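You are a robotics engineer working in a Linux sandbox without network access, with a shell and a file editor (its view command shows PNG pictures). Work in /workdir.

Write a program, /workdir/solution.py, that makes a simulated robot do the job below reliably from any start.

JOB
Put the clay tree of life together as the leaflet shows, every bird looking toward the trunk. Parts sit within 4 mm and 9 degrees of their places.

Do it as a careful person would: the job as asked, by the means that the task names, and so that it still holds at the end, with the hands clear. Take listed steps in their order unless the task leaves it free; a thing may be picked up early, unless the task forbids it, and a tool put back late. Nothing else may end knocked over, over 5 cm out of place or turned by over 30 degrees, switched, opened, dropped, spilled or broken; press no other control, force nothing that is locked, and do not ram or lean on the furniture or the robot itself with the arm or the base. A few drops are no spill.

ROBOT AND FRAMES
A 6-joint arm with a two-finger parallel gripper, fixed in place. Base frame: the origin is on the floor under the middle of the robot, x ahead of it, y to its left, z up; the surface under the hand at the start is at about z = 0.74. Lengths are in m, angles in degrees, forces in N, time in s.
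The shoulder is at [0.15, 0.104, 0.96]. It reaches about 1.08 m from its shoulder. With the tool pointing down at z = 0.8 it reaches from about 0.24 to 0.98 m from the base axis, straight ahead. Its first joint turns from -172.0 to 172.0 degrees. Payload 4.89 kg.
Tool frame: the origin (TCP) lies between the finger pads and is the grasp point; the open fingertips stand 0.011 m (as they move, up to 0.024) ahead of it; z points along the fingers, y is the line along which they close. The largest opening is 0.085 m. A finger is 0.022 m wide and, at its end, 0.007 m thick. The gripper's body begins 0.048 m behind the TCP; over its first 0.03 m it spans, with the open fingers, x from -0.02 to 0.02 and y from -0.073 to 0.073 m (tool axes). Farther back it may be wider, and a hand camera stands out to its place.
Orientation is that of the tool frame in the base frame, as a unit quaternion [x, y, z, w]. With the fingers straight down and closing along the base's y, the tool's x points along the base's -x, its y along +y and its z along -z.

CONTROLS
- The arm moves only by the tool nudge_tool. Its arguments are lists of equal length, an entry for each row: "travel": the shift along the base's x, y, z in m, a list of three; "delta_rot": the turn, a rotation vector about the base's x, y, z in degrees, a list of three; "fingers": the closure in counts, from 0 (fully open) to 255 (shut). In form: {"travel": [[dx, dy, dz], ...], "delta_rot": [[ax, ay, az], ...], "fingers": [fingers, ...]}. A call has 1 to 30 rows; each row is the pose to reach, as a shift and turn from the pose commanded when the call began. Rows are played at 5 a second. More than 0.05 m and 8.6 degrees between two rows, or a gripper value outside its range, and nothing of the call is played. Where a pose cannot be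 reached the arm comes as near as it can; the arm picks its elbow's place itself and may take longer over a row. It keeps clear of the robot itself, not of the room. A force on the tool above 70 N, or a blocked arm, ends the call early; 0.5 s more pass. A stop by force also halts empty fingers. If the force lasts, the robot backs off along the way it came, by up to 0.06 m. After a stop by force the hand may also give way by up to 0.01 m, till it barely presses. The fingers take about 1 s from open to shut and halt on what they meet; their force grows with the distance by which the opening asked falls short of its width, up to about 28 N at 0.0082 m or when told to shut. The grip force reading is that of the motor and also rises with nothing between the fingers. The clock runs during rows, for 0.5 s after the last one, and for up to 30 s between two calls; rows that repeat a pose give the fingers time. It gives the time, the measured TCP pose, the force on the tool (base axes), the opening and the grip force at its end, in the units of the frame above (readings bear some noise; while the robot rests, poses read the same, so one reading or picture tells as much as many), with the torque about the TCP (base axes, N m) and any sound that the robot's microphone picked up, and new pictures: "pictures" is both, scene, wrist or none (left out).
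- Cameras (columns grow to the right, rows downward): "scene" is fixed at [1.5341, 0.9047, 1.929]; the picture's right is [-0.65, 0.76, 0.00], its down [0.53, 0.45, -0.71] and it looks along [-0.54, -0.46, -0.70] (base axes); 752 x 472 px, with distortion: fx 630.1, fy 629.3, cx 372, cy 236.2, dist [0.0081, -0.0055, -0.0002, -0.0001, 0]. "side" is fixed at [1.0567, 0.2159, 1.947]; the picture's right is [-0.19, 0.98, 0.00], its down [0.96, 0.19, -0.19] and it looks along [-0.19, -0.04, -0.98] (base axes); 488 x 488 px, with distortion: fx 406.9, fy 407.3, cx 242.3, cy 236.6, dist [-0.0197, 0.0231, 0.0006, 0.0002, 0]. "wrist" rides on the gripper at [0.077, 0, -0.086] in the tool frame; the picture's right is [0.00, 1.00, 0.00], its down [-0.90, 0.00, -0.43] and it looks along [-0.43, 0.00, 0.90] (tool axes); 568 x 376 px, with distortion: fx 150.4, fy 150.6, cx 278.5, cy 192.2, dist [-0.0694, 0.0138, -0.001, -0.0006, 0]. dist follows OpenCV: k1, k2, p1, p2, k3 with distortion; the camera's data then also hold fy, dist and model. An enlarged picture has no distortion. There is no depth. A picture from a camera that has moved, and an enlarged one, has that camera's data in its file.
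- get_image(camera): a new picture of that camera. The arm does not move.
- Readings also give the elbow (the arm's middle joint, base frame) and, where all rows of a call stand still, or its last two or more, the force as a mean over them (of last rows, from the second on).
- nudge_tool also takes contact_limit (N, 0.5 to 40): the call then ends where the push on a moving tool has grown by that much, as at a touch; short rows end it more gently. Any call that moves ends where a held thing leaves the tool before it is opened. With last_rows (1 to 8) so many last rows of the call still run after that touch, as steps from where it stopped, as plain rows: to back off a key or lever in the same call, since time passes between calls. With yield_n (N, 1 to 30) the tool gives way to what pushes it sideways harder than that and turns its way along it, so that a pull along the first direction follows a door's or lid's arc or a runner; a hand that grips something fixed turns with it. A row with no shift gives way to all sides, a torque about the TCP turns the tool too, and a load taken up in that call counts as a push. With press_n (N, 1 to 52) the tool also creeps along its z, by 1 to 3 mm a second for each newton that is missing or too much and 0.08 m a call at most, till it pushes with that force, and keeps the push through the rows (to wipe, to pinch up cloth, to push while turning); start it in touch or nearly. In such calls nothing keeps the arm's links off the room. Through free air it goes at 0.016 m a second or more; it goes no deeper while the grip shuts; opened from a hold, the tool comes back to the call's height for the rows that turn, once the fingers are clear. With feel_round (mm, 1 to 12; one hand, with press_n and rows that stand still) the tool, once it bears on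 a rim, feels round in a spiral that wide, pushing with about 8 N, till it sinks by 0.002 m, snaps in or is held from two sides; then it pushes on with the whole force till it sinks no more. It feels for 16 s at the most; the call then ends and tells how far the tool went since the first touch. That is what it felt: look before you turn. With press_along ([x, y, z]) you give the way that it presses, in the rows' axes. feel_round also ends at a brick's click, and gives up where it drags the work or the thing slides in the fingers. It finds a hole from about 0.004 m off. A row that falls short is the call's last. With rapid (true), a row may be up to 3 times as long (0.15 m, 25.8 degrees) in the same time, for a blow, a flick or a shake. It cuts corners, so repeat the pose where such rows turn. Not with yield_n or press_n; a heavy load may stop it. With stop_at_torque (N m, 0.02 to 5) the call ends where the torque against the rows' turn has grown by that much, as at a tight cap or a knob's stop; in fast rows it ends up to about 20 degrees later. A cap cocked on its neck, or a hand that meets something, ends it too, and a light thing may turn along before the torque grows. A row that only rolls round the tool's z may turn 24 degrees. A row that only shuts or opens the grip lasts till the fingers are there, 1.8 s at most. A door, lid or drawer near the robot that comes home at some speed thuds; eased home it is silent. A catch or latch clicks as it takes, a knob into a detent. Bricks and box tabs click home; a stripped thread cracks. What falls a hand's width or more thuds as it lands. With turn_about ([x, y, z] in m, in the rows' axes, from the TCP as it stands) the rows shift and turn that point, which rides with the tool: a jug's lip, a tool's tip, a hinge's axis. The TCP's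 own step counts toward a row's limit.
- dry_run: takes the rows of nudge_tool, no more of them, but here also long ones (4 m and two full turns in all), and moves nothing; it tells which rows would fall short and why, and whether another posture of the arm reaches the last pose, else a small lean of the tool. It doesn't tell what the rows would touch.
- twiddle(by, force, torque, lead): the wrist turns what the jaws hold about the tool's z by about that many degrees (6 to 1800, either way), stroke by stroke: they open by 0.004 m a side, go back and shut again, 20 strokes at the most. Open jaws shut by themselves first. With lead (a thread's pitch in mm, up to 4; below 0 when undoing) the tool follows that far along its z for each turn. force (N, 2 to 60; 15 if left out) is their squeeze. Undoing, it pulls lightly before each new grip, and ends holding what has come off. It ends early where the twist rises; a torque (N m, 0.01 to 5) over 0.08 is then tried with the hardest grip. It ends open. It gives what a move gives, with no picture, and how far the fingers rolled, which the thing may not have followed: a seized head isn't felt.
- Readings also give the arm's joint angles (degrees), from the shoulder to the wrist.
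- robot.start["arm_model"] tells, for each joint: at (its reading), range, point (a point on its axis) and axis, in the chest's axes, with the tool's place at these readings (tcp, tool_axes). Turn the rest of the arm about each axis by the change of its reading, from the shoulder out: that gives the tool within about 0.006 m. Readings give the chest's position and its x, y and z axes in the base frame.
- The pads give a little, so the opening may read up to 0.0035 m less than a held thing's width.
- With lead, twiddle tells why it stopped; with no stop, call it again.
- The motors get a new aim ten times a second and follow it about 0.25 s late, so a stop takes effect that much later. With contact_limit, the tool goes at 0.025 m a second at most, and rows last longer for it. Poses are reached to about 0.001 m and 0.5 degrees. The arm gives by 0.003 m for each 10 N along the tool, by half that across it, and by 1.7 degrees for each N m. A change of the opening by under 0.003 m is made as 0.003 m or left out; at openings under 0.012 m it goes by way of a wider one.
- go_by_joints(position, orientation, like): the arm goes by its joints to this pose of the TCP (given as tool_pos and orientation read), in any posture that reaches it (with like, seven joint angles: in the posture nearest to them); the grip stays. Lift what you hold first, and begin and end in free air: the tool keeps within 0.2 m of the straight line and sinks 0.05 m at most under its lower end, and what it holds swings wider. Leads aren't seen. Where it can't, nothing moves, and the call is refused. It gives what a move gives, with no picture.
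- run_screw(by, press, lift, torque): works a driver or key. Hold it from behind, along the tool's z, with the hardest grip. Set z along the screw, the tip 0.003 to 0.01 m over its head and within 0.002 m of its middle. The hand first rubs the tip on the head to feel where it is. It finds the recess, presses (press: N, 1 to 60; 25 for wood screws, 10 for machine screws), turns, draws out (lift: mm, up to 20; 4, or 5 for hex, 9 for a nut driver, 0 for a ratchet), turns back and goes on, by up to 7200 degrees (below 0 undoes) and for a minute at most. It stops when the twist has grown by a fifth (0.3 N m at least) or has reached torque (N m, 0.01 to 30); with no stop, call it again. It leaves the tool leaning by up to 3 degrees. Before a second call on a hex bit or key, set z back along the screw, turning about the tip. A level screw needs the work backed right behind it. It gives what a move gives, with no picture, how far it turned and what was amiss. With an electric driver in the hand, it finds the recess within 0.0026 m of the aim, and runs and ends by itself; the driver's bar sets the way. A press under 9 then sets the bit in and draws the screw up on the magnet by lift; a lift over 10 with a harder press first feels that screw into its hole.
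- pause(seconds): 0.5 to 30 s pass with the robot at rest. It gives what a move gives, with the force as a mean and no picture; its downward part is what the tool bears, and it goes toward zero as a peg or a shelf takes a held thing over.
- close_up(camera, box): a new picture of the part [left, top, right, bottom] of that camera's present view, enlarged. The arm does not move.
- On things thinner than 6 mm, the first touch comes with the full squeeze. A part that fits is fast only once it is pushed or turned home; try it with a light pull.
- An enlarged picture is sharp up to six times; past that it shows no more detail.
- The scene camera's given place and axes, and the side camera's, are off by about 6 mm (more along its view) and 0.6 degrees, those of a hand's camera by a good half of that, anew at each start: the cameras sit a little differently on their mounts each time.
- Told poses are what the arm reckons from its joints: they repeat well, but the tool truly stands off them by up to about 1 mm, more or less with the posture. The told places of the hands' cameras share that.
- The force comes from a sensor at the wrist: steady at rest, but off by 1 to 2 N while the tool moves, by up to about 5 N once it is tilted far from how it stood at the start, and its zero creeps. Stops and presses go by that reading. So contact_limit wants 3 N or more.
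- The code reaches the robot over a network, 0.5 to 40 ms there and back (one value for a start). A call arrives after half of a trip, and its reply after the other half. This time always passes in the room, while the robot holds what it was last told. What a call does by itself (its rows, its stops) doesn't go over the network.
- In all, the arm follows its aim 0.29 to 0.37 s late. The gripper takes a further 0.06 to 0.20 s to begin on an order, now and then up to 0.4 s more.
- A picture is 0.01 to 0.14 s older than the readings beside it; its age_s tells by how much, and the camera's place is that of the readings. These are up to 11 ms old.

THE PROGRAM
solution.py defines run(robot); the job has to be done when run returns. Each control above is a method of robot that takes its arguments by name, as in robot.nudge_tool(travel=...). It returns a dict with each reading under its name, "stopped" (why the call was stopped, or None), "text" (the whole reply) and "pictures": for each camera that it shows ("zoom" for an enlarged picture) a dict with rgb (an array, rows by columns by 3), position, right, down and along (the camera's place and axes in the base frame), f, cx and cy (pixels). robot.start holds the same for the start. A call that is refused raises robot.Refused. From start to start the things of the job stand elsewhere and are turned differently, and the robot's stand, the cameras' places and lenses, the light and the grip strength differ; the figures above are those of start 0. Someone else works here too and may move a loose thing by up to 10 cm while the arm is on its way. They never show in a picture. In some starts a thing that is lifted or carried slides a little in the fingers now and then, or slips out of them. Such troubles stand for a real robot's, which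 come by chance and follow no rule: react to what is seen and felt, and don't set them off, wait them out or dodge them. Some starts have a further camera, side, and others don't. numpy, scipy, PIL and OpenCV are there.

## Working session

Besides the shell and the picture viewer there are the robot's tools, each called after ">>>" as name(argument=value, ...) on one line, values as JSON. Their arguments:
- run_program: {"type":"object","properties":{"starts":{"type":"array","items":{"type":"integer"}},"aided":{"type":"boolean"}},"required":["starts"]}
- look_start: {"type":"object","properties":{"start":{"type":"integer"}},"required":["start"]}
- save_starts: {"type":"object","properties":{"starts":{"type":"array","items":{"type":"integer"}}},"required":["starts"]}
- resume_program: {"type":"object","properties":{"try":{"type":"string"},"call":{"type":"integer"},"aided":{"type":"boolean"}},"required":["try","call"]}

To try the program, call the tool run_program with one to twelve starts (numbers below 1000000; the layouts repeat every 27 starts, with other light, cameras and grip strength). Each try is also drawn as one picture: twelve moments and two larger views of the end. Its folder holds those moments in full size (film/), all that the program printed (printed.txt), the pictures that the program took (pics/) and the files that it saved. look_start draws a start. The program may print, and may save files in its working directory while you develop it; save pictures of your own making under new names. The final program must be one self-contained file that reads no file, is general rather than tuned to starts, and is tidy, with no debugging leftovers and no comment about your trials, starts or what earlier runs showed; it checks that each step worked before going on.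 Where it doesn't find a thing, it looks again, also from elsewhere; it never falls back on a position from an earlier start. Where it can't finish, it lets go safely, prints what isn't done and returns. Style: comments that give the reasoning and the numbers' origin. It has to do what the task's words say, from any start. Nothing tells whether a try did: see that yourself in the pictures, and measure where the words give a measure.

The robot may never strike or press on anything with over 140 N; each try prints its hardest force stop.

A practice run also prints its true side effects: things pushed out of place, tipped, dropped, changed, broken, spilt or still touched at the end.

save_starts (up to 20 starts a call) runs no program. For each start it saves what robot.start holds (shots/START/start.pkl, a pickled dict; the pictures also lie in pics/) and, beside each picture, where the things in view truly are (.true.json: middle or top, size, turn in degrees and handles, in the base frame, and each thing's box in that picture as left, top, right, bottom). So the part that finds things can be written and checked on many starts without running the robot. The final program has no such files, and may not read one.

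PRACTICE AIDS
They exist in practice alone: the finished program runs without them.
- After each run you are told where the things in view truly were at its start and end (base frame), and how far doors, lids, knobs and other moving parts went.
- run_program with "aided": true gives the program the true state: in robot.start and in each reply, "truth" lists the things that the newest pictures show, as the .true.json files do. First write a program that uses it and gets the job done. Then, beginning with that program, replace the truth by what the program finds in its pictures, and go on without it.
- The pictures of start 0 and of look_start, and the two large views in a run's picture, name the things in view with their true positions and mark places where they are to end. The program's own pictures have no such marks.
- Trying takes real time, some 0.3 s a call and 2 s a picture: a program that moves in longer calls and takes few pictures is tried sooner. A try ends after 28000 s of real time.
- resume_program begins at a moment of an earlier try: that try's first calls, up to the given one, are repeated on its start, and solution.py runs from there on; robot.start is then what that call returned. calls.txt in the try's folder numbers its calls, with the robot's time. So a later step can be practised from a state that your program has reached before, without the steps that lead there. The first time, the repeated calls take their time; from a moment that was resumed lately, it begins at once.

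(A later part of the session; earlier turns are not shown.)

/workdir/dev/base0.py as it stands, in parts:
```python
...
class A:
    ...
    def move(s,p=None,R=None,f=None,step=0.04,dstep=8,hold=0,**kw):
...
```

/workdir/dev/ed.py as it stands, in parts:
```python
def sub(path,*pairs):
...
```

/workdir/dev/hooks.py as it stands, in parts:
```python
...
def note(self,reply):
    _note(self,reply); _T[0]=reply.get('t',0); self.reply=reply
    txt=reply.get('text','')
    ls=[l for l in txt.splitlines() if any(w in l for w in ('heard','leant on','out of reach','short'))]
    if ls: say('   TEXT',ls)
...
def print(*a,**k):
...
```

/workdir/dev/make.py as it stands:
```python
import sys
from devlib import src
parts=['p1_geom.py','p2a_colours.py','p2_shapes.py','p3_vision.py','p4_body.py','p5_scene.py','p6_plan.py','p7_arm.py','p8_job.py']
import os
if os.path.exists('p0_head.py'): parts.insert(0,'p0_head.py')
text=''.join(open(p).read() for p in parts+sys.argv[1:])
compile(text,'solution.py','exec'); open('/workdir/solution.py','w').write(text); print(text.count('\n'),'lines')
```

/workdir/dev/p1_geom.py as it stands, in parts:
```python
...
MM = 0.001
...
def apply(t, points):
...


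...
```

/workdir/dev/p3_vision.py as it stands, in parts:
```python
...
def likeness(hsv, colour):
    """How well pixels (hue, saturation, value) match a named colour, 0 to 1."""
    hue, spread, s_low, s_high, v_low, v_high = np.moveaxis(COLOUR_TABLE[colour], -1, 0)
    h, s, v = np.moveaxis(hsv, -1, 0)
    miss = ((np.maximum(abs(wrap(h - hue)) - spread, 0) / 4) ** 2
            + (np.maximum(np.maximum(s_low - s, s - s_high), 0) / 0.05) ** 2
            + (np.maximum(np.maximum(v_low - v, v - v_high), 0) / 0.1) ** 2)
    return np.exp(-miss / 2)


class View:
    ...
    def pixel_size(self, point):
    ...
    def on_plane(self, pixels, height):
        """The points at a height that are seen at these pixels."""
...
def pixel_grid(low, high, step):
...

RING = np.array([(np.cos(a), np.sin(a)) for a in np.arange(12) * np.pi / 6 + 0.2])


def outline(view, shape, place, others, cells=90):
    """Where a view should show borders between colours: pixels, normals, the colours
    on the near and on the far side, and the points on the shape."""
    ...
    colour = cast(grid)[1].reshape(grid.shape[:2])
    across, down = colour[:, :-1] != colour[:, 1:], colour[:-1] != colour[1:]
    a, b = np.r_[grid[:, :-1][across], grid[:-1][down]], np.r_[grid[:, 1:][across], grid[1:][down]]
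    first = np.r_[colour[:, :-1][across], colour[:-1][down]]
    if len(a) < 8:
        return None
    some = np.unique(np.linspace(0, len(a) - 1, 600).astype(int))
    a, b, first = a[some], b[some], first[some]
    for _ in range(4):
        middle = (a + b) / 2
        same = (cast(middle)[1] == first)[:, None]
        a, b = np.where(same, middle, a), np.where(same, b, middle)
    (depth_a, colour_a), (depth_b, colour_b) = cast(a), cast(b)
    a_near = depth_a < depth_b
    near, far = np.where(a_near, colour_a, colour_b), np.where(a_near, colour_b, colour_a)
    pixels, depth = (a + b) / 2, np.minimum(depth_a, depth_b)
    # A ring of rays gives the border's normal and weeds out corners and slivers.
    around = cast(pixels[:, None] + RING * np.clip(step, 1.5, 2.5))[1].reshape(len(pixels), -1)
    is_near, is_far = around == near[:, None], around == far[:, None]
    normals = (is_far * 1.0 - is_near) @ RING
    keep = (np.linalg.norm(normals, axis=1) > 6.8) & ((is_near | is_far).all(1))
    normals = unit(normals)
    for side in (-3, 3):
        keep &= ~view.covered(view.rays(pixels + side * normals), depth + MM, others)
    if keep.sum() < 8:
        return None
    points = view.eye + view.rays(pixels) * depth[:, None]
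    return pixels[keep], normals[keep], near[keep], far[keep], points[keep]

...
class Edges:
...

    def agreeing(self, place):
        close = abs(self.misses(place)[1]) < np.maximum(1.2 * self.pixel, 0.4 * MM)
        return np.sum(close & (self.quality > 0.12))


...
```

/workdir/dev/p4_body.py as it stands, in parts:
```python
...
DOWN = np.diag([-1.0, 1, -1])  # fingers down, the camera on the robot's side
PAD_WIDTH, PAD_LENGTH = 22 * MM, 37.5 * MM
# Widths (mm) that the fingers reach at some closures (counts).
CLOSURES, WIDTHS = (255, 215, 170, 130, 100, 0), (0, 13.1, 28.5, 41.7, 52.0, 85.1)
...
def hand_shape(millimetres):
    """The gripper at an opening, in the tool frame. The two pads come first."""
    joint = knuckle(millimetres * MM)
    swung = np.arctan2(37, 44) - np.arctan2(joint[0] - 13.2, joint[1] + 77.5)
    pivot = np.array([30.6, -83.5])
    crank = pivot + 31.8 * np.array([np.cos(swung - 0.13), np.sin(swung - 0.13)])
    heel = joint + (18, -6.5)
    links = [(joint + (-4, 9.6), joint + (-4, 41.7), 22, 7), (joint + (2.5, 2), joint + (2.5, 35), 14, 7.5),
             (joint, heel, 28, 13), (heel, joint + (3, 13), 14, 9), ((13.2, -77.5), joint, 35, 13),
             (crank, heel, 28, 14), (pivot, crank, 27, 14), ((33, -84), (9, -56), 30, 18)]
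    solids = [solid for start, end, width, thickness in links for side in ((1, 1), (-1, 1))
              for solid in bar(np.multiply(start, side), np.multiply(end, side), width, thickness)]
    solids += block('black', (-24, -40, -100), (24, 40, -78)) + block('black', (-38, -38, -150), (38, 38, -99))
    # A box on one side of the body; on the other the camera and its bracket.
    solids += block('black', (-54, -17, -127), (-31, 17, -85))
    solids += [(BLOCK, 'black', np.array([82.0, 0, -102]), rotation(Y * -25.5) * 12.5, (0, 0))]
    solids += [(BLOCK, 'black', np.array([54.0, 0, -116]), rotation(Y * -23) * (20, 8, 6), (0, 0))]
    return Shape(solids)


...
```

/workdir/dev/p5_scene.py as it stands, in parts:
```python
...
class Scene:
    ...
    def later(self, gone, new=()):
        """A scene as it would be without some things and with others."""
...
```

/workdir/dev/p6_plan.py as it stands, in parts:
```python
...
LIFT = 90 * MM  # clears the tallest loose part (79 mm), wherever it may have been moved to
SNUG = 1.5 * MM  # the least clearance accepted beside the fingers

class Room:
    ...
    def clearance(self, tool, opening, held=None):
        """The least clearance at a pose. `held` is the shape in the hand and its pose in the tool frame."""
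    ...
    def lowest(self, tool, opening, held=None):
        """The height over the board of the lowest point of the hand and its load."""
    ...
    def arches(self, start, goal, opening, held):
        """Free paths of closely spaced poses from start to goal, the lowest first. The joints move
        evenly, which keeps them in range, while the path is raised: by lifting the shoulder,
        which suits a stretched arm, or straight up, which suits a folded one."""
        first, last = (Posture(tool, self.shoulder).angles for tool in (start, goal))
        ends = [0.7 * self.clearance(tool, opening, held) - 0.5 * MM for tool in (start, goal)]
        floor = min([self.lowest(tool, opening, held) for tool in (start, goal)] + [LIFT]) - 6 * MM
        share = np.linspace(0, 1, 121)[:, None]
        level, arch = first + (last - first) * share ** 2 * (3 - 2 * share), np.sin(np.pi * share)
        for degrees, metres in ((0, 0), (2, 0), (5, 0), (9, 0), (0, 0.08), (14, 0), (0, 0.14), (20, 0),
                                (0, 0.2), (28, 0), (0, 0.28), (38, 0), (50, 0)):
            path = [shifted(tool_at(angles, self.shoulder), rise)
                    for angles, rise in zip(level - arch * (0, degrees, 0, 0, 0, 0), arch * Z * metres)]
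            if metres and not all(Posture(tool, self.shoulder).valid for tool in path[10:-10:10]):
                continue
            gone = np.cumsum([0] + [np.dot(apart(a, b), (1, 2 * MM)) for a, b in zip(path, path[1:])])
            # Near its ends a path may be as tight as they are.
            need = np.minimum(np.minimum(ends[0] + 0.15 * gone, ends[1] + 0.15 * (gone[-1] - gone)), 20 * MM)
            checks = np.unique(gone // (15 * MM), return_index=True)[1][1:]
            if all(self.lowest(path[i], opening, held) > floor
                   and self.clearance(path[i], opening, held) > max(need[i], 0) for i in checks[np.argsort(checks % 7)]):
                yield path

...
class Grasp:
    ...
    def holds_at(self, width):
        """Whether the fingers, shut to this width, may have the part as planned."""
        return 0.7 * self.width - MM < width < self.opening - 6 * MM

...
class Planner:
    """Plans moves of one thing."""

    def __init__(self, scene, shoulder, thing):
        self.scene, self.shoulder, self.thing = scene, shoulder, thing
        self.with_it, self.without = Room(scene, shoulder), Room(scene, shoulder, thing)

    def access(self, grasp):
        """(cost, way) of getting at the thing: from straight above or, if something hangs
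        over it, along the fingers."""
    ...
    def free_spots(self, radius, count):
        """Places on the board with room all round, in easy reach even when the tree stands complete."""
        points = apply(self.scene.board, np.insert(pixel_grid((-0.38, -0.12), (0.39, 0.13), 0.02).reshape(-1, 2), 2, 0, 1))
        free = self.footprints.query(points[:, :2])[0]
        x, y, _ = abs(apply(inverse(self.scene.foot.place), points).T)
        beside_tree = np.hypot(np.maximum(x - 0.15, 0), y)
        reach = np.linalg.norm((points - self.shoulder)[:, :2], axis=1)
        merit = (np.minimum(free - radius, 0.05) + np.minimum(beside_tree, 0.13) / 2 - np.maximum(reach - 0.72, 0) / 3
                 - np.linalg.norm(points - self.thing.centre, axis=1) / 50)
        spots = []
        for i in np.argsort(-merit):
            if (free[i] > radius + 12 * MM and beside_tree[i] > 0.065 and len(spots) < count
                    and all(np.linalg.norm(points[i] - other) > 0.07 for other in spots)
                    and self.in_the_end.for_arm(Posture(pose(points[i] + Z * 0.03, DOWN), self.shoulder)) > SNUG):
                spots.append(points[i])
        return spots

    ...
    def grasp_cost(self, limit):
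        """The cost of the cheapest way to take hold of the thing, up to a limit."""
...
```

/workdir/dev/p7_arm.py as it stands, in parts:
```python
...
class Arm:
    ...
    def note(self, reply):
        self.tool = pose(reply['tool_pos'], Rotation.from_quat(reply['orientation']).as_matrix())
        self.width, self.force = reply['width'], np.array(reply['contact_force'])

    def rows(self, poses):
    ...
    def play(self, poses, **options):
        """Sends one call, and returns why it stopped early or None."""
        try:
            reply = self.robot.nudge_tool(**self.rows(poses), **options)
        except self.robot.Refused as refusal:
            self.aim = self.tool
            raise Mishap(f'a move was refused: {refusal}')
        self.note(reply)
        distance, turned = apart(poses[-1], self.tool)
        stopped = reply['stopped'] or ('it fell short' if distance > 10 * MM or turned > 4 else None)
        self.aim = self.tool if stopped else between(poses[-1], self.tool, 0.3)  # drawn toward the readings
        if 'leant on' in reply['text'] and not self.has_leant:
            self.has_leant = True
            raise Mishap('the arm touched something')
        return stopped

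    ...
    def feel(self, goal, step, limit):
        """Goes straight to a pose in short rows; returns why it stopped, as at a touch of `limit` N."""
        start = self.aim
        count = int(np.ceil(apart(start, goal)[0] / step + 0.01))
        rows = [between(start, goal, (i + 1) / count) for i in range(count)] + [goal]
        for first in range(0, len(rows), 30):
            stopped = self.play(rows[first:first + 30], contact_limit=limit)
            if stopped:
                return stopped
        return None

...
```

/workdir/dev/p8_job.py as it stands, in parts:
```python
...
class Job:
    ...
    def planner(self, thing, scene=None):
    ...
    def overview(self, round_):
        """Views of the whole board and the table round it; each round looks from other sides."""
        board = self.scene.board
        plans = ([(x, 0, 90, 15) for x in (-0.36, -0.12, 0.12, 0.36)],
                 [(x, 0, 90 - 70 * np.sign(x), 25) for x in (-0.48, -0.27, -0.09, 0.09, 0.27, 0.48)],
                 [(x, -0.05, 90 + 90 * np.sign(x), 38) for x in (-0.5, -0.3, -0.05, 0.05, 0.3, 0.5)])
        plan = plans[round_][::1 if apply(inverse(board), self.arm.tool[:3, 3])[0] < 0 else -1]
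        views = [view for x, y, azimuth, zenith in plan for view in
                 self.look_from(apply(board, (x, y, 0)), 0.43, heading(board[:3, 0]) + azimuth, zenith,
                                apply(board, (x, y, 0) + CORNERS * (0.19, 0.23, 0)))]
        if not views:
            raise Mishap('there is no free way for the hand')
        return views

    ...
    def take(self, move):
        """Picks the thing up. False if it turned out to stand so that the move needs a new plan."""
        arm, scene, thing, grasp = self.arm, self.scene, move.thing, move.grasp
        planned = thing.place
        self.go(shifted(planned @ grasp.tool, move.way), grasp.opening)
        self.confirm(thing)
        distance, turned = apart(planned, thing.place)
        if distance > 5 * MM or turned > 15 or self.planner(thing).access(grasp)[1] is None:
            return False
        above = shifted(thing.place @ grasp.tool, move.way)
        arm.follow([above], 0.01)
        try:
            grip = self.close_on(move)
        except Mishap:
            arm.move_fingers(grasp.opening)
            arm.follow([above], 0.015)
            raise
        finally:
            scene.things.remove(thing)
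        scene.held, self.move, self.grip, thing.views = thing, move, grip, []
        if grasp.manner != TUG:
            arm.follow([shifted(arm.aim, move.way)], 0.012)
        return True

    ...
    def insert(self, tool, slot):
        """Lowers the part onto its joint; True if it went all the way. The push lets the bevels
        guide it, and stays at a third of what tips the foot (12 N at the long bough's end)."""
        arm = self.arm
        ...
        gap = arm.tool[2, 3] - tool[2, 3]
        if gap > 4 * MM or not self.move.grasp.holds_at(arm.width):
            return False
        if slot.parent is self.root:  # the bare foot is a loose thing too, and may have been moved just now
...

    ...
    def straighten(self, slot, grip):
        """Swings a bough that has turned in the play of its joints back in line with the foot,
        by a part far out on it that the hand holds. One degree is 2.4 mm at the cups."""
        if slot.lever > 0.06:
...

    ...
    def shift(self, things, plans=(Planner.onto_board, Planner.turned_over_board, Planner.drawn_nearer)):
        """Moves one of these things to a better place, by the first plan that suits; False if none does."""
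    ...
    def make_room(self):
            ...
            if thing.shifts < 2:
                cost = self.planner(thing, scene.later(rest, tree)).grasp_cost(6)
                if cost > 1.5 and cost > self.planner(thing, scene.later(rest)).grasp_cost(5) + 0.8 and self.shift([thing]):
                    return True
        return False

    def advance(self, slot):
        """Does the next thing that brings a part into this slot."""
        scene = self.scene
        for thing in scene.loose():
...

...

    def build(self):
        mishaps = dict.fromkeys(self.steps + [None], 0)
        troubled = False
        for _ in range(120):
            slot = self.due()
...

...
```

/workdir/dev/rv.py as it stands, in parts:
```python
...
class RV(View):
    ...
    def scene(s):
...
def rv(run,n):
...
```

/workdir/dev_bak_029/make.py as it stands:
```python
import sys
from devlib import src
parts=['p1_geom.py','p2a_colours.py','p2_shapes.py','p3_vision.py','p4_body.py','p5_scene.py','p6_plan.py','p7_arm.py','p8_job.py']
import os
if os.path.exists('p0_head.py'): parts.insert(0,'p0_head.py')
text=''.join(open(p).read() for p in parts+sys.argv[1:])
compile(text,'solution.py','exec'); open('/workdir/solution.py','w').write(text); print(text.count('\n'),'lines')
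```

```bash
cd /workdir/dev; export OMP_NUM_THREADS=1 OPENBLAS_NUM_THREADS=1
cat > /tmp/e.py <<'E'
import sys,re; sys.path.insert(0,'/workdir/dev')
from ed import *
s=open('p8_job.py').read(); s=re.sub(r'([<>]) 0\.35',r'\1 PRESENT',s); open('p8_job.py','w').write(s)
sub('p3_vision.py','''RING = np.array([(np.cos(a), np.sin(a)) for a in np.arange(12) * np.pi / 6 + 0.2])
''','''RING = np.array([(np.cos(a), np.sin(a)) for a in np.arange(12) * np.pi / 6 + 0.2])
# Where a thing is, half to all of its edges are found, as the light allows. Where it is not,
# chance finds less than a third.
PRESENT = 0.35
''',
'''    """How well pixels (hue, saturation, value) match a named colour, 0 to 1."""''',
'''    """How well pixels (hue, saturation, value) match a named colour, 0 to 1. Outside the
    colour's ranges the match fades softly, which allows for grain and blur."""''',
'''    for _ in range(4):
        middle = (a + b) / 2''','''    for _ in range(4):  # halving puts the border within a 16th of a cell
        middle = (a + b) / 2''',
'''    keep = (np.linalg.norm(normals, axis=1) > 6.8) & ((is_near | is_far).all(1))''',
'''    keep = (np.linalg.norm(normals, axis=1) > 6.8) & ((is_near | is_far).all(1))  # a straight one gives 7.7''',
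'''    def agreeing(self, place):
''','''    def agreeing(self, place):
        """How many clear edges lie as close as the pixels and the model (good to 0.4 mm) allow."""
''')
sub('p4_body.py','''PAD_WIDTH, PAD_LENGTH = 22 * MM, 37.5 * MM
# Widths (mm) that the fingers reach at some closures (counts).''','''PAD_WIDTH = 22 * MM
# Widths (mm) that the empty fingers read at some closures (counts).''',
'''    """The gripper at an opening, in the tool frame. The two pads come first."""''',
'''    """The gripper at an opening, in the tool frame: its told sizes, and its links as the
    cameras show them."""''')
sub('p7_arm.py','''        self.width, self.force = reply['width'], np.array(reply['contact_force'])
''','''        self.width = reply['width']
''','''        stopped = reply['stopped'] or ('it fell short' if distance > 10 * MM or turned > 4 else None)
''','''        # A call ends within some millimetres of its last row, even at full pace.
        stopped = reply['stopped'] or ('it fell short' if distance > 10 * MM or turned > 4 else None)
''','''        """Goes straight to a pose in short rows; returns why it stopped, as at a touch of `limit` N."""''',
'''        """Goes straight to a pose in short rows; returns why it stopped, as at a touch of `limit` N.
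        The force sensor's error in motion asks for a limit of 3 N or more."""''')
sub('hooks.py','''self.reply=reply
''','''self.reply=reply; self.force=np.array(reply['contact_force'])
''')
sub('p6_plan.py','''            if all(self.lowest(path[i], opening, held) > floor
                   and self.clearance(path[i], opening, held) > max(need[i], 0) for i in checks[np.argsort(checks % 7)]):
''','''            checks = checks[np.argsort(checks % 7)]  # out of order, a blocked stretch is met sooner
            if all(self.lowest(path[i], opening, held) > floor
                   and self.clearance(path[i], opening, held) > max(need[i], 0) for i in checks):
''','''        points = apply(self.scene.board, np.insert(pixel_grid((-0.38, -0.12), (0.39, 0.13), 0.02).reshape(-1, 2), 2, 0, 1))
''','''        grid = pixel_grid((-0.38, -0.12), (0.39, 0.13), 0.02).reshape(-1, 2)  # 40 mm inside the board's edge
        points = apply(self.scene.board, np.insert(grid, 2, 0, 1))
''','''        beside_tree = np.hypot(np.maximum(x - 0.15, 0), y)
''','''        beside_tree = np.hypot(np.maximum(x - 0.15, 0), y)  # the long bough with its cups spans 0.3 m
''','''SNUG = 1.5 * MM  # the least clearance accepted beside the fingers''',
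'''SNUG = 1.5 * MM  # the least clearance beside the fingers: the arm's 1 mm, and the error of a fit''',
'''    """Plans moves of one thing."""''','''    """Plans moves of one thing. Costs are on one scale: a pitch of 30 degrees costs 1, as does
    a clearance of 2.3 mm, and a roll of the wrist next to nothing."""''',
'''        """Whether the fingers, shut to this width, may have the part as planned."""''',
'''        """Whether the fingers, shut to this width, may have the part as planned. The pads give,
        so the width may read some millimetres too little."""''')
sub('p8_job.py','''                cost = self.planner(thing, scene.later(rest, tree)).grasp_cost(6)
                if cost > 1.5 and cost > self.planner(thing, scene.later(rest)).grasp_cost(5) + 0.8 and self.shift([thing]):
                    return True
''','''                # The move has to be worth its risk: a poor grasp then, and a clearly better one now.
                then = self.planner(thing, scene.later(rest, tree)).grasp_cost(6)
                if then > 1.5 and then > self.planner(thing, scene.later(rest)).grasp_cost(5) + 0.8:
                    if self.shift([thing]):
                        return True
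''','''        """Views of the whole board and the table round it; each round looks from other sides."""''',
'''        """Views of the whole board and the table round it; each round looks from other sides.
        From 0.43 m the wide lens takes in the board's depth, with about 0.6 mm to an enlarged pixel."""''',
'''        if distance > 5 * MM or turned > 15 or self.planner(thing).access(grasp)[1] is None:
''','''        # Within about the fingers' spare room, the plan can simply move along with the thing.
        if distance > 5 * MM or turned > 15 or self.planner(thing).access(grasp)[1] is None:
''','''        if gap > 4 * MM or not self.move.grasp.holds_at(arm.width):
''','''        if gap > 4 * MM or not self.move.grasp.holds_at(arm.width):  # a miss stops it 12 mm up or more
''','''        by a part far out on it that the hand holds. One degree is 2.4 mm at the cups."""''',
'''        by a part far out on it that the hand holds. One degree is 2.4 mm at the cups, and
        the job allows 4; under 1.6 mm the arm's own error would undo the gain."""''',
'''    def build(self):
        mishaps =''','''    def build(self):
        """Works through the slots, and returns those whose parts sit badly in the end. The limits
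        leave room for moving every part several times, and for six mishaps at any one slot."""
        mishaps =''',
'''    def advance(self, slot):
        """Does the next thing that brings a part into this slot."""''','''    def advance(self, slot):
        """Does the next thing that brings a part into this slot. If no grasp leads straight there,
        the part is moved, or else a neighbour that is in the way."""''')
E
python /tmp/e.py; python make.py; awk 'length>120{print FILENAME": "FNR": "length}' p?_*.py p2a*.py; python - <<'E'
import sys; sys.path.insert(0,'/workdir/dev')
from rv import *
for n in range(0,4):
    v=rv('029_start68',n); print(v.size, v.f, v.pixel_size(v.on_plane(v.size/2,0.752)[0]))
import numpy as np
print(np.linalg.norm(np.sign(RING[:,0])@RING))
E
```

```text
2321 lines
[568 377] 341.0 0.0011993818031151738
[568 377] 343.2 0.001190692610666529
[568 377] 341.0 0.0011990906164864468
[568 377] 343.0 0.0011914171505777807
7.7274066103125465
```

```bash
cd /workdir/dev; sed -i 's/with about 0.6 mm to an enlarged pixel/with about 1.2 mm to an enlarged pixel/' p8_job.py; python make.py hooks.py
```

```text
2419 lines
```

>>> run_program(starts=[162,163,164,165,166,167,168,169,170,171,172,173])

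```text
start 162: the program ran to its end; ended at 890 s after 453 calls; force stops 0; side effects: none; picture: runs/030_start162/film.png
truly, at the start (base frame, m): tree foot middle [0.726, 0.271, 0.781], turned 90.0 degrees; short trunk piece middle [0.851, 0.07, 0.783], turned -49.0 degrees; long bough middle [0.643, 0.016, 0.775], turned 90.0 degrees; clay flower middle [0.908, 0.015, 0.774], turned -125.0 degrees; clay bird middle [0.911, 0.079, 0.772], turned 135.0 degrees; candle cup middle [0.772, 0.101, 0.767], turned 11.0 degrees; short candle middle [0.851, 0.225, 0.785], turned 90.0 degrees; clay flower middle [0.737, -0.052, 0.774], turned -139.0 degrees; clay bird middle [0.781, -0.03, 0.772], turned -86.0 degrees; candle cup middle [0.788, 0.412, 0.767], turned -31.0 degrees; short candle middle [0.851, 0.315, 0.785], turned 90.0 degrees; tall trunk piece middle [0.897, 0.339, 0.791], turned 104.0 degrees; short bough middle [0.644, 0.496, 0.775], turned 90.0 degrees; clay flower middle [0.853, 0.608, 0.774], turned 7.0 degrees; clay bird middle [0.616, 0.296, 0.772], turned -85.0 degrees; clay flower middle [0.761, 0.644, 0.774], turned 163.0 degrees
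truly, at the end (base frame, m): tree foot middle [0.726, 0.271, 0.781], turned 90.0 degrees; short trunk piece middle [0.726, 0.27, 0.825], turned -90.0 degrees; long bough middle [0.726, 0.27, 0.862], turned 90.0 degrees; clay flower middle [0.725, 0.223, 0.885], turned -90.0 degrees; clay bird middle [0.725, 0.178, 0.883], turned 90.0 degrees; candle cup middle [0.725, 0.136, 0.878], turned 91.0 degrees; short candle middle [0.725, 0.136, 0.911], turned 102.0 degrees; clay flower middle [0.726, 0.318, 0.885], turned -90.0 degrees; clay bird middle [0.726, 0.363, 0.883], turned -90.0 degrees; candle cup middle [0.727, 0.406, 0.878], turned -118.0 degrees; short candle middle [0.727, 0.406, 0.911], turned 116.0 degrees; tall trunk piece middle [0.726, 0.27, 0.908], turned 90.0 degrees; short bough middle [0.726, 0.27, 0.954], turned 89.0 degrees; clay flower middle [0.725, 0.224, 0.977], turned 90.0 degrees; clay bird middle [0.725, 0.18, 0.975], turned 90.0 degrees; clay flower middle [0.726, 0.316, 0.977], turned 90.0 degrees
The tree is complete.

start 163: the program ran to its end; ended at 808 s after 417 calls; force stops 0; side effects: none; picture: runs/030_start163/film.png
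truly, at the start (base frame, m): tree foot middle [0.635, 0.123, 0.781], turned 89.0 degrees; short trunk piece middle [0.68, 0.292, 0.783], turned -60.0 degrees; long bough middle [0.55, -0.131, 0.775], turned 89.0 degrees; clay flower middle [0.829, 0.028, 0.774], turned -77.0 degrees; clay bird middle [0.791, -0.022, 0.772], turned 97.0 degrees; candle cup middle [0.783, -0.131, 0.767], turned 104.0 degrees; short candle middle [0.76, 0.076, 0.785], turned 89.0 degrees; clay flower middle [0.769, -0.206, 0.774], turned -120.0 degrees; clay bird middle [0.62, -0.219, 0.772], turned 31.0 degrees; candle cup middle [0.632, 0.0, 0.767], turned -78.0 degrees; short candle middle [0.761, 0.166, 0.785], turned 89.0 degrees; tall trunk piece middle [0.609, 0.378, 0.791], turned 168.0 degrees; short bough middle [0.557, 0.349, 0.775], turned 89.0 degrees; clay flower middle [0.784, 0.342, 0.774], turned 125.0 degrees; clay bird middle [0.532, 0.183, 0.772], turned 1.0 degrees; clay flower middle [0.773, 0.413, 0.774], turned 157.0 degrees
truly, at the end (base frame, m): tree foot middle [0.635, 0.123, 0.781], turned 89.0 degrees; short trunk piece middle [0.636, 0.123, 0.825], turned -91.0 degrees; long bough middle [0.636, 0.123, 0.862], turned 89.0 degrees; clay flower middle [0.636, 0.171, 0.885], turned -91.0 degrees; clay bird middle [0.637, 0.215, 0.883], turned -91.0 degrees; candle cup middle [0.634, -0.012, 0.878], turned -165.0 degrees; short candle middle [0.634, -0.012, 0.911], turned 99.0 degrees; clay flower middle [0.635, 0.075, 0.885], turned -91.0 degrees; clay bird middle [0.634, 0.031, 0.883], turned 89.0 degrees; candle cup middle [0.638, 0.258, 0.878], turned -45.0 degrees; short candle middle [0.638, 0.258, 0.911], turned 118.0 degrees; tall trunk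 piece middle [0.636, 0.123, 0.908], turned 89.0 degrees; short bough middle [0.636, 0.124, 0.954], turned 89.0 degrees; clay flower middle [0.635, 0.077, 0.977], turned 89.0 degrees; clay bird middle [0.635, 0.034, 0.975], turned 89.0 degrees; clay flower middle [0.637, 0.169, 0.977], turned 89.0 degrees
The tree is complete.

start 164: the program ran to its end; ended at 865 s after 428 calls; force stops 0; side effects: none; picture: runs/030_start164/film.png
truly, at the start (base frame, m): tree foot middle [0.628, 0.275, 0.781], turned 90.0 degrees; short trunk piece middle [0.783, 0.078, 0.783], turned 23.0 degrees; long bough middle [0.546, 0.02, 0.775], turned 90.0 degrees; clay flower middle [0.791, 0.305, 0.774], turned 177.0 degrees; clay bird middle [0.746, 0.137, 0.772], turned -78.0 degrees; candle cup middle [0.871, 0.215, 0.754], turned 78.0 degrees; short candle middle [0.753, 0.23, 0.785], turned 90.0 degrees; clay flower middle [0.743, -0.089, 0.774], turned 71.0 degrees; clay bird middle [0.637, 0.005, 0.772], turned -110.0 degrees; candle cup middle [0.809, 0.378, 0.767], turned -159.0 degrees; short candle middle [0.753, 0.32, 0.785], turned 90.0 degrees; tall trunk piece middle [0.673, 0.112, 0.791], turned -158.0 degrees; short bough middle [0.572, 0.574, 0.775], turned -82.0 degrees; clay flower middle [0.802, 0.558, 0.774], turned -17.0 degrees; clay bird middle [0.659, 0.475, 0.772], turned 169.0 degrees; clay flower middle [0.771, 0.438, 0.774], turned -2.0 degrees
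truly, at the end (base frame, m): tree foot middle [0.628, 0.275, 0.781], turned 90.0 degrees; short trunk piece middle [0.628, 0.275, 0.825], turned 90.0 degrees; long bough middle [0.628, 0.275, 0.862], turned 90.0 degrees; clay flower middle [0.629, 0.322, 0.885], turned 90.0 degrees; clay bird middle [0.628, 0.182, 0.883], turned 90.0 degrees; candle cup middle [0.629, 0.409, 0.878], turned -105.0 degrees; short candle middle [0.628, 0.139, 0.911], turned 103.0 degrees; clay flower middle [0.628, 0.226, 0.885], turned 90.0 degrees; clay bird middle [0.629, 0.367, 0.883], turned -90.0 degrees; candle cup middle [0.627, 0.139, 0.878], turned -77.0 degrees; short candle middle [0.629, 0.409, 0.911], turned 119.0 degrees; tall trunk piece middle [0.629, 0.274, 0.908], turned -90.0 degrees; short bough middle [0.629, 0.274, 0.954], turned -90.0 degrees; clay flower middle [0.629, 0.32, 0.977], turned 90.0 degrees; clay bird middle [0.629, 0.364, 0.975], turned -90.0 degrees; clay flower middle [0.628, 0.229, 0.977], turned 90.0 degrees
The tree is complete.

start 165: the program ran to its end; ended at 809 s after 408 calls; force stops 0; side effects: none; picture: runs/030_start165/film.png
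truly, at the start (base frame, m): tree foot middle [0.652, 0.228, 0.781], turned 174.0 degrees; short trunk piece middle [0.769, 0.04, 0.783], turned 3.0 degrees; long bough middle [0.546, -0.039, 0.775], turned 88.0 degrees; clay flower middle [0.609, 0.118, 0.774], turned -178.0 degrees; clay bird middle [0.789, -0.02, 0.772], turned 24.0 degrees; candle cup middle [0.811, 0.203, 0.767], turned -17.0 degrees; short candle middle [0.76, 0.164, 0.785], turned 88.0 degrees; clay flower middle [0.74, -0.146, 0.774], turned 77.0 degrees; clay bird middle [0.677, -0.14, 0.772], turned 76.0 degrees; candle cup middle [0.544, 0.414, 0.767], turned -143.0 degrees; short candle middle [0.762, 0.254, 0.785], turned 88.0 degrees; tall trunk piece middle [0.663, 0.064, 0.791], turned 74.0 degrees; short bough middle [0.541, 0.567, 0.775], turned 79.0 degrees; clay flower middle [0.811, 0.325, 0.774], turned 169.0 degrees; clay bird middle [0.797, 0.38, 0.772], turned -7.0 degrees; clay flower middle [0.708, 0.494, 0.774], turned -65.0 degrees
truly, at the end (base frame, m): tree foot middle [0.652, 0.228, 0.781], turned 174.0 degrees; short trunk piece middle [0.652, 0.229, 0.825], turned -6.0 degrees; long bough middle [0.651, 0.229, 0.862], turned 174.0 degrees; clay flower middle [0.603, 0.234, 0.885], turned 174.0 degrees; clay bird middle [0.559, 0.238, 0.883], turned -6.0 degrees; candle cup middle [0.786, 0.214, 0.878], turned 144.0 degrees; short candle middle [0.785, 0.215, 0.911], turned -142.0 degrees; clay flower middle [0.699, 0.224, 0.885], turned 174.0 degrees; clay bird middle [0.743, 0.219, 0.883], turned 174.0 degrees; candle cup middle [0.517, 0.243, 0.878], turned -166.0 degrees; short candle middle [0.517, 0.243, 0.911], turned -157.0 degrees; tall trunk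 piece middle [0.651, 0.229, 0.908], turned 174.0 degrees; short bough middle [0.651, 0.229, 0.954], turned -6.0 degrees; clay flower middle [0.697, 0.225, 0.977], turned 174.0 degrees; clay bird middle [0.561, 0.239, 0.975], turned -6.0 degrees; clay flower middle [0.605, 0.234, 0.977], turned 174.0 degrees
The tree is complete.

start 166: the program ran to its end; ended at 936 s after 481 calls; force stops 0; side effects: none; picture: runs/030_start166/film.png
truly, at the start (base frame, m): tree foot middle [0.628, 0.226, 0.781], turned 91.0 degrees; short trunk piece middle [0.814, 0.348, 0.783], turned -42.0 degrees; long bough middle [0.55, -0.03, 0.775], turned 91.0 degrees; clay flower middle [0.794, -0.076, 0.774], turned -101.0 degrees; clay bird middle [0.785, 0.141, 0.772], turned -114.0 degrees; candle cup middle [0.656, 0.007, 0.767], turned -136.0 degrees; short candle middle [0.753, 0.183, 0.785], turned 91.0 degrees; clay flower middle [0.601, -0.056, 0.774], turned 118.0 degrees; clay bird middle [0.747, -0.087, 0.772], turned 58.0 degrees; candle cup middle [0.667, 0.092, 0.767], turned -73.0 degrees; short candle middle [0.752, 0.273, 0.785], turned 91.0 degrees; tall trunk piece middle [0.521, 0.36, 0.791], turned -166.0 degrees; short bough middle [0.786, 0.511, 0.775], turned -98.0 degrees; clay flower middle [0.683, 0.696, 0.748], turned -174.0 degrees; clay bird middle [0.629, 0.35, 0.772], turned -73.0 degrees; clay flower middle [0.615, 0.569, 0.774], turned 32.0 degrees
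truly, at the end (base frame, m): tree foot middle [0.628, 0.226, 0.781], turned 91.0 degrees; short trunk piece middle [0.628, 0.226, 0.825], turned -89.0 degrees; long bough middle [0.628, 0.226, 0.862], turned 91.0 degrees; clay flower middle [0.629, 0.179, 0.885], turned -89.0 degrees; clay bird middle [0.627, 0.319, 0.883], turned -89.0 degrees; candle cup middle [0.631, 0.092, 0.878], turned -31.0 degrees; short candle middle [0.631, 0.092, 0.911], turned 104.0 degrees; clay flower middle [0.628, 0.274, 0.885], turned 91.0 degrees; clay bird middle [0.63, 0.134, 0.883], turned 91.0 degrees; candle cup middle [0.626, 0.362, 0.878], turned -160.0 degrees; short candle middle [0.626, 0.362, 0.911], turned 120.0 degrees; tall trunk piece middle [0.628, 0.226, 0.908], turned -89.0 degrees; short bough middle [0.629, 0.226, 0.954], turned -89.0 degrees; clay flower middle [0.628, 0.272, 0.977], turned -89.0 degrees; clay bird middle [0.627, 0.316, 0.975], turned -89.0 degrees; clay flower middle [0.63, 0.18, 0.977], turned 90.0 degrees
Looking again: the short bough is no longer where it was.
The tree is complete.

start 167: the program ran to its end; ended at 747 s after 406 calls; force stops 0; side effects: none; picture: runs/030_start167/film.png
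truly, at the start (base frame, m): tree foot middle [0.692, 0.237, 0.781], turned 91.0 degrees; short trunk piece middle [0.726, -0.012, 0.783], turned 78.0 degrees; long bough middle [0.612, -0.019, 0.775], turned 91.0 degrees; clay flower middle [0.867, 0.019, 0.774], turned -45.0 degrees; clay bird middle [0.795, -0.027, 0.772], turned 55.0 degrees; candle cup middle [0.861, -0.075, 0.767], turned -55.0 degrees; short candle middle [0.817, 0.193, 0.785], turned 91.0 degrees; clay flower middle [0.676, -0.048, 0.774], turned 81.0 degrees; clay bird middle [0.683, -0.099, 0.772], turned 151.0 degrees; candle cup middle [0.84, 0.103, 0.767], turned 171.0 degrees; short candle middle [0.816, 0.283, 0.785], turned 91.0 degrees; tall trunk piece middle [0.797, 0.584, 0.791], turned 62.0 degrees; short bough middle [0.608, 0.461, 0.775], turned 91.0 degrees; clay flower middle [0.873, 0.211, 0.774], turned -39.0 degrees; clay bird middle [0.713, 0.422, 0.772], turned 145.0 degrees; clay flower middle [0.882, 0.309, 0.774], turned -96.0 degrees
truly, at the end (base frame, m): tree foot middle [0.692, 0.237, 0.781], turned 91.0 degrees; short trunk piece middle [0.691, 0.237, 0.825], turned 90.0 degrees; long bough middle [0.691, 0.237, 0.862], turned 90.0 degrees; clay flower middle [0.691, 0.285, 0.885], turned -89.0 degrees; clay bird middle [0.692, 0.144, 0.883], turned 90.0 degrees; candle cup middle [0.691, 0.372, 0.878], turned -4.0 degrees; short candle middle [0.692, 0.102, 0.911], turned 100.0 degrees; clay flower middle [0.691, 0.188, 0.885], turned 91.0 degrees; clay bird middle [0.691, 0.329, 0.883], turned -90.0 degrees; candle cup middle [0.692, 0.102, 0.878], turned -111.0 degrees; short candle middle [0.691, 0.372, 0.911], turned 118.0 degrees; tall trunk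 piece middle [0.691, 0.237, 0.908], turned 90.0 degrees; short bough middle [0.691, 0.237, 0.954], turned 90.0 degrees; clay flower middle [0.691, 0.283, 0.977], turned -90.0 degrees; clay bird middle [0.692, 0.327, 0.975], turned -90.0 degrees; clay flower middle [0.691, 0.191, 0.977], turned -90.0 degrees
The tree is complete.

start 168: the program ran to its end; ended at 794 s after 421 calls; force stops 0; side effects: none; picture: runs/030_start168/film.png
truly, at the start (base frame, m): tree foot middle [0.631, 0.305, 0.781], turned 91.0 degrees; short trunk piece middle [0.791, 0.22, 0.783], turned 169.0 degrees; long bough middle [0.555, 0.048, 0.775], turned 91.0 degrees; clay flower middle [0.641, 0.078, 0.774], turned -95.0 degrees; clay bird middle [0.816, 0.164, 0.772], turned 45.0 degrees; candle cup middle [0.781, 0.097, 0.767], turned -8.0 degrees; short candle middle [0.757, 0.262, 0.785], turned 91.0 degrees; clay flower middle [0.789, 0.007, 0.774], turned -31.0 degrees; clay bird middle [0.637, -0.061, 0.772], turned 98.0 degrees; candle cup middle [0.725, 0.501, 0.767], turned -99.0 degrees; short candle middle [0.755, 0.352, 0.785], turned 91.0 degrees; tall trunk piece middle [0.738, 0.661, 0.791], turned -11.0 degrees; short bough middle [0.642, 0.633, 0.775], turned 85.0 degrees; clay flower middle [0.822, 0.326, 0.774], turned -153.0 degrees; clay bird middle [0.539, 0.671, 0.772], turned 61.0 degrees; clay flower middle [0.591, 0.569, 0.774], turned 87.0 degrees
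truly, at the end (base frame, m): tree foot middle [0.631, 0.305, 0.781], turned 91.0 degrees; short trunk piece middle [0.631, 0.305, 0.825], turned 91.0 degrees; long bough middle [0.631, 0.304, 0.862], turned 91.0 degrees; clay flower middle [0.632, 0.257, 0.885], turned -89.0 degrees; clay bird middle [0.633, 0.212, 0.883], turned 91.0 degrees; candle cup middle [0.634, 0.169, 0.878], turned 41.0 degrees; short candle middle [0.634, 0.169, 0.911], turned 179.0 degrees; clay flower middle [0.63, 0.352, 0.885], turned -89.0 degrees; clay bird middle [0.629, 0.396, 0.883], turned -89.0 degrees; candle cup middle [0.628, 0.44, 0.878], turned -155.0 degrees; short candle middle [0.628, 0.44, 0.911], turned 119.0 degrees; tall trunk piece middle [0.631, 0.304, 0.908], turned -89.0 degrees; short bough middle [0.631, 0.304, 0.954], turned 91.0 degrees; clay flower middle [0.632, 0.258, 0.977], turned -90.0 degrees; clay bird middle [0.632, 0.213, 0.975], turned 91.0 degrees; clay flower middle [0.631, 0.35, 0.977], turned 90.0 degrees
The tree is complete.

start 169: the program ran to its end; ended at 814 s after 410 calls; force stops 0; side effects: none; picture: runs/030_start169/film.png
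truly, at the start (base frame, m): tree foot middle [0.635, 0.13, 0.781], turned 89.0 degrees; short trunk piece middle [0.711, -0.133, 0.783], turned 5.0 degrees; long bough middle [0.548, -0.123, 0.775], turned 89.0 degrees; clay flower middle [0.598, -0.091, 0.774], turned 1.0 degrees; clay bird middle [0.804, -0.155, 0.772], turned 127.0 degrees; candle cup middle [0.799, 0.058, 0.767], turned -148.0 degrees; short candle middle [0.759, 0.083, 0.785], turned 89.0 degrees; clay flower middle [0.594, -0.185, 0.774], turned -180.0 degrees; clay bird middle [0.648, -0.195, 0.772], turned 105.0 degrees; candle cup middle [0.795, 0.268, 0.767], turned 113.0 degrees; short candle middle [0.761, 0.173, 0.785], turned 89.0 degrees; tall trunk piece middle [0.816, 0.155, 0.791], turned -23.0 degrees; short bough middle [0.558, 0.357, 0.775], turned 89.0 degrees; clay flower middle [0.515, 0.237, 0.774], turned 91.0 degrees; clay bird middle [0.525, 0.118, 0.772], turned -85.0 degrees; clay flower middle [0.732, 0.44, 0.774], turned 177.0 degrees
truly, at the end (base frame, m): tree foot middle [0.635, 0.13, 0.781], turned 89.0 degrees; short trunk piece middle [0.635, 0.13, 0.825], turned 89.0 degrees; long bough middle [0.635, 0.13, 0.862], turned 89.0 degrees; clay flower middle [0.634, 0.083, 0.885], turned 89.0 degrees; clay bird middle [0.637, 0.223, 0.883], turned -91.0 degrees; candle cup middle [0.638, 0.265, 0.878], turned -154.0 degrees; short candle middle [0.633, -0.005, 0.911], turned 99.0 degrees; clay flower middle [0.636, 0.179, 0.885], turned 89.0 degrees; clay bird middle [0.634, 0.038, 0.883], turned 89.0 degrees; candle cup middle [0.633, -0.005, 0.878], turned -169.0 degrees; short candle middle [0.638, 0.265, 0.911], turned 130.0 degrees; tall trunk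 piece middle [0.636, 0.13, 0.908], turned -91.0 degrees; short bough middle [0.636, 0.13, 0.954], turned 89.0 degrees; clay flower middle [0.634, 0.084, 0.977], turned 89.0 degrees; clay bird middle [0.638, 0.221, 0.975], turned -91.0 degrees; clay flower middle [0.637, 0.176, 0.977], turned 89.0 degrees
The tree is complete.

start 170: the program ran to its end; ended at 1094 s after 564 calls; force stops 0; side effects: none; picture: runs/030_start170/film.png
truly, at the start (base frame, m): tree foot middle [0.741, 0.181, 0.781], turned 91.0 degrees; short trunk piece middle [0.76, 0.015, 0.783], turned 143.0 degrees; long bough middle [0.663, -0.075, 0.775], turned 91.0 degrees; clay flower middle [0.924, -0.003, 0.774], turned 146.0 degrees; clay bird middle [0.858, -0.069, 0.772], turned 70.0 degrees; candle cup middle [0.625, 0.218, 0.767], turned -30.0 degrees; short candle middle [0.866, 0.138, 0.785], turned 91.0 degrees; clay flower middle [0.777, -0.105, 0.774], turned -144.0 degrees; clay bird middle [0.833, -0.144, 0.772], turned -65.0 degrees; candle cup middle [0.877, 0.35, 0.767], turned -12.0 degrees; short candle middle [0.865, 0.228, 0.785], turned 91.0 degrees; tall trunk piece middle [0.937, 0.202, 0.791], turned 160.0 degrees; short bough middle [0.649, 0.505, 0.775], turned 178.0 degrees; clay flower middle [0.897, 0.413, 0.774], turned 109.0 degrees; clay bird middle [0.921, 0.295, 0.772], turned 136.0 degrees; clay flower middle [0.731, 0.313, 0.774], turned 134.0 degrees
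truly, at the end (base frame, m): tree foot middle [0.741, 0.181, 0.781], turned 91.0 degrees; short trunk piece middle [0.741, 0.181, 0.825], turned 91.0 degrees; long bough middle [0.741, 0.181, 0.862], turned 91.0 degrees; clay flower middle [0.74, 0.229, 0.885], turned 91.0 degrees; clay bird middle [0.743, 0.089, 0.883], turned 91.0 degrees; candle cup middle [0.743, 0.045, 0.878], turned 51.0 degrees; short candle middle [0.743, 0.045, 0.911], turned 109.0 degrees; clay flower middle [0.742, 0.133, 0.885], turned -89.0 degrees; clay bird middle [0.739, 0.273, 0.883], turned -89.0 degrees; candle cup middle [0.739, 0.316, 0.878], turned -73.0 degrees; short candle middle [0.739, 0.316, 0.911], turned 122.0 degrees; tall trunk piece middle [0.741, 0.181, 0.908], turned 92.0 degrees; short bough middle [0.74, 0.181, 0.954], turned 91.0 degrees; clay flower middle [0.739, 0.227, 0.977], turned 92.0 degrees; clay bird middle [0.743, 0.091, 0.975], turned 91.0 degrees; clay flower middle [0.742, 0.135, 0.977], turned -88.0 degrees
Looking again: the short trunk is no longer where it was.
Looking again: a move was stopped: stopped in row 8: the held thing left the tool; the commanded pose is now the measured one.
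The tree is complete.

start 171: the program ran to its end; ended at 822 s after 424 calls; force stops 0; side effects: none; picture: runs/030_start171/film.png
truly, at the start (base frame, m): tree foot middle [0.635, 0.238, 0.781], turned 91.0 degrees; short trunk piece middle [0.643, 0.113, 0.783], turned 91.0 degrees; long bough middle [0.559, -0.019, 0.775], turned 91.0 degrees; clay flower middle [0.766, 0.076, 0.774], turned -136.0 degrees; clay bird middle [0.755, -0.002, 0.772], turned -31.0 degrees; candle cup middle [0.701, 0.083, 0.767], turned 42.0 degrees; short candle middle [0.761, 0.196, 0.785], turned 91.0 degrees; clay flower middle [0.771, -0.073, 0.774], turned 172.0 degrees; clay bird middle [0.635, -0.091, 0.772], turned 110.0 degrees; candle cup middle [0.739, 0.525, 0.767], turned 89.0 degrees; short candle middle [0.759, 0.286, 0.785], turned 91.0 degrees; tall trunk piece middle [0.533, 0.198, 0.791], turned -96.0 degrees; short bough middle [0.547, 0.461, 0.775], turned 91.0 degrees; clay flower middle [0.815, 0.167, 0.774], turned -66.0 degrees; clay bird middle [0.749, 0.578, 0.772], turned -38.0 degrees; clay flower middle [0.621, 0.542, 0.774], turned 80.0 degrees
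truly, at the end (base frame, m): tree foot middle [0.635, 0.238, 0.781], turned 91.0 degrees; short trunk piece middle [0.635, 0.238, 0.825], turned 91.0 degrees; long bough middle [0.635, 0.238, 0.862], turned 91.0 degrees; clay flower middle [0.636, 0.19, 0.885], turned -89.0 degrees; clay bird middle [0.637, 0.146, 0.883], turned 91.0 degrees; candle cup middle [0.633, 0.373, 0.878], turned -86.0 degrees; short candle middle [0.637, 0.103, 0.911], turned 105.0 degrees; clay flower middle [0.634, 0.286, 0.885], turned 91.0 degrees; clay bird middle [0.634, 0.33, 0.883], turned -89.0 degrees; candle cup middle [0.637, 0.103, 0.878], turned 147.0 degrees; short candle middle [0.633, 0.374, 0.911], turned 119.0 degrees; tall trunk piece middle [0.635, 0.238, 0.908], turned -89.0 degrees; short bough middle [0.635, 0.238, 0.954], turned 91.0 degrees; clay flower middle [0.635, 0.192, 0.977], turned -90.0 degrees; clay bird middle [0.634, 0.328, 0.975], turned -89.0 degrees; clay flower middle [0.634, 0.284, 0.977], turned -89.0 degrees
The tree is complete.

start 172: the program ran to its end; ended at 752 s after 394 calls; force stops 0; side effects: none; picture: runs/030_start172/film.png
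truly, at the start (base frame, m): tree foot middle [0.678, 0.125, 0.781], turned 90.0 degrees; short trunk piece middle [0.814, 0.252, 0.783], turned 72.0 degrees; long bough middle [0.596, -0.13, 0.775], turned 90.0 degrees; clay flower middle [0.538, -0.107, 0.762], turned -2.0 degrees; clay bird middle [0.839, -0.092, 0.772], turned 63.0 degrees; candle cup middle [0.827, 0.306, 0.767], turned 0.0 degrees; short candle middle [0.803, 0.08, 0.785], turned 90.0 degrees; clay flower middle [0.765, -0.203, 0.774], turned -177.0 degrees; clay bird middle [0.77, -0.151, 0.772], turned 12.0 degrees; candle cup middle [0.801, 0.41, 0.767], turned 80.0 degrees; short candle middle [0.803, 0.17, 0.785], turned 90.0 degrees; tall trunk piece middle [0.75, 0.005, 0.791], turned -120.0 degrees; short bough middle [0.596, 0.35, 0.775], turned 90.0 degrees; clay flower middle [0.658, 0.376, 0.774], turned 36.0 degrees; clay bird middle [0.791, 0.365, 0.772], turned 168.0 degrees; clay flower middle [0.619, 0.491, 0.774], turned 76.0 degrees
truly, at the end (base frame, m): tree foot middle [0.678, 0.125, 0.781], turned 90.0 degrees; short trunk piece middle [0.678, 0.125, 0.825], turned 90.0 degrees; long bough middle [0.678, 0.125, 0.862], turned 89.0 degrees; clay flower middle [0.678, 0.173, 0.885], turned -91.0 degrees; clay bird middle [0.677, 0.033, 0.883], turned 89.0 degrees; candle cup middle [0.676, -0.01, 0.878], turned 73.0 degrees; short candle middle [0.676, -0.01, 0.911], turned 104.0 degrees; clay flower middle [0.677, 0.077, 0.885], turned -91.0 degrees; clay bird middle [0.679, 0.218, 0.883], turned -91.0 degrees; candle cup middle [0.679, 0.26, 0.878], turned -12.0 degrees; short candle middle [0.679, 0.26, 0.911], turned 135.0 degrees; tall trunk piece middle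 [0.677, 0.125, 0.908], turned -91.0 degrees; short bough middle [0.677, 0.125, 0.954], turned 90.0 degrees; clay flower middle [0.677, 0.079, 0.977], turned 90.0 degrees; clay bird middle [0.678, 0.216, 0.975], turned -90.0 degrees; clay flower middle [0.678, 0.172, 0.977], turned -90.0 degrees
The tree is complete.

start 173: the program ran to its end; ended at 772 s after 408 calls; force stops 0; side effects: none; picture: runs/030_start173/film.png
truly, at the start (base frame, m): tree foot middle [0.536, 0.434, 0.781], turned 136.0 degrees; short trunk piece middle [0.879, 0.335, 0.783], turned 172.0 degrees; long bough middle [0.663, 0.198, 0.775], turned 136.0 degrees; clay flower middle [0.77, 0.434, 0.774], turned 109.0 degrees; clay bird middle [0.749, 0.49, 0.772], turned -173.0 degrees; candle cup middle [0.685, 0.316, 0.767], turned -117.0 degrees; short candle middle [0.654, 0.493, 0.785], turned 136.0 degrees; clay flower middle [0.773, 0.247, 0.774], turned -151.0 degrees; clay bird middle [0.786, 0.17, 0.772], turned 46.0 degrees; candle cup middle [0.737, 0.38, 0.767], turned 148.0 degrees; short candle middle [0.589, 0.555, 0.785], turned 136.0 degrees; tall trunk piece middle [0.631, 0.582, 0.791], turned -105.0 degrees; short bough middle [0.332, 0.506, 0.775], turned 154.0 degrees; clay flower middle [0.487, 0.548, 0.774], turned -47.0 degrees; clay bird middle [0.57, 0.622, 0.772], turned -60.0 degrees; clay flower middle [0.194, 0.67, 0.774], turned 61.0 degrees
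truly, at the end (base frame, m): tree foot middle [0.536, 0.434, 0.781], turned 136.0 degrees; short trunk piece middle [0.535, 0.434, 0.825], turned 136.0 degrees; long bough middle [0.535, 0.434, 0.862], turned 136.0 degrees; clay flower middle [0.501, 0.467, 0.885], turned 136.0 degrees; clay bird middle [0.468, 0.498, 0.883], turned -44.0 degrees; candle cup middle [0.438, 0.527, 0.878], turned -176.0 degrees; short candle middle [0.632, 0.34, 0.911], turned 103.0 degrees; clay flower middle [0.569, 0.4, 0.885], turned -44.0 degrees; clay bird middle [0.601, 0.37, 0.883], turned 136.0 degrees; candle cup middle [0.632, 0.34, 0.878], turned -104.0 degrees; short candle middle [0.438, 0.527, 0.911], turned -118.0 degrees; tall trunk piece middle [0.535, 0.434, 0.908], turned -44.0 degrees; short bough middle [0.535, 0.434, 0.954], turned 135.0 degrees; clay flower middle [0.568, 0.401, 0.977], turned -45.0 degrees; clay bird middle [0.471, 0.497, 0.975], turned -45.0 degrees; clay flower middle [0.503, 0.466, 0.977], turned -45.0 degrees
The tree is complete.
```

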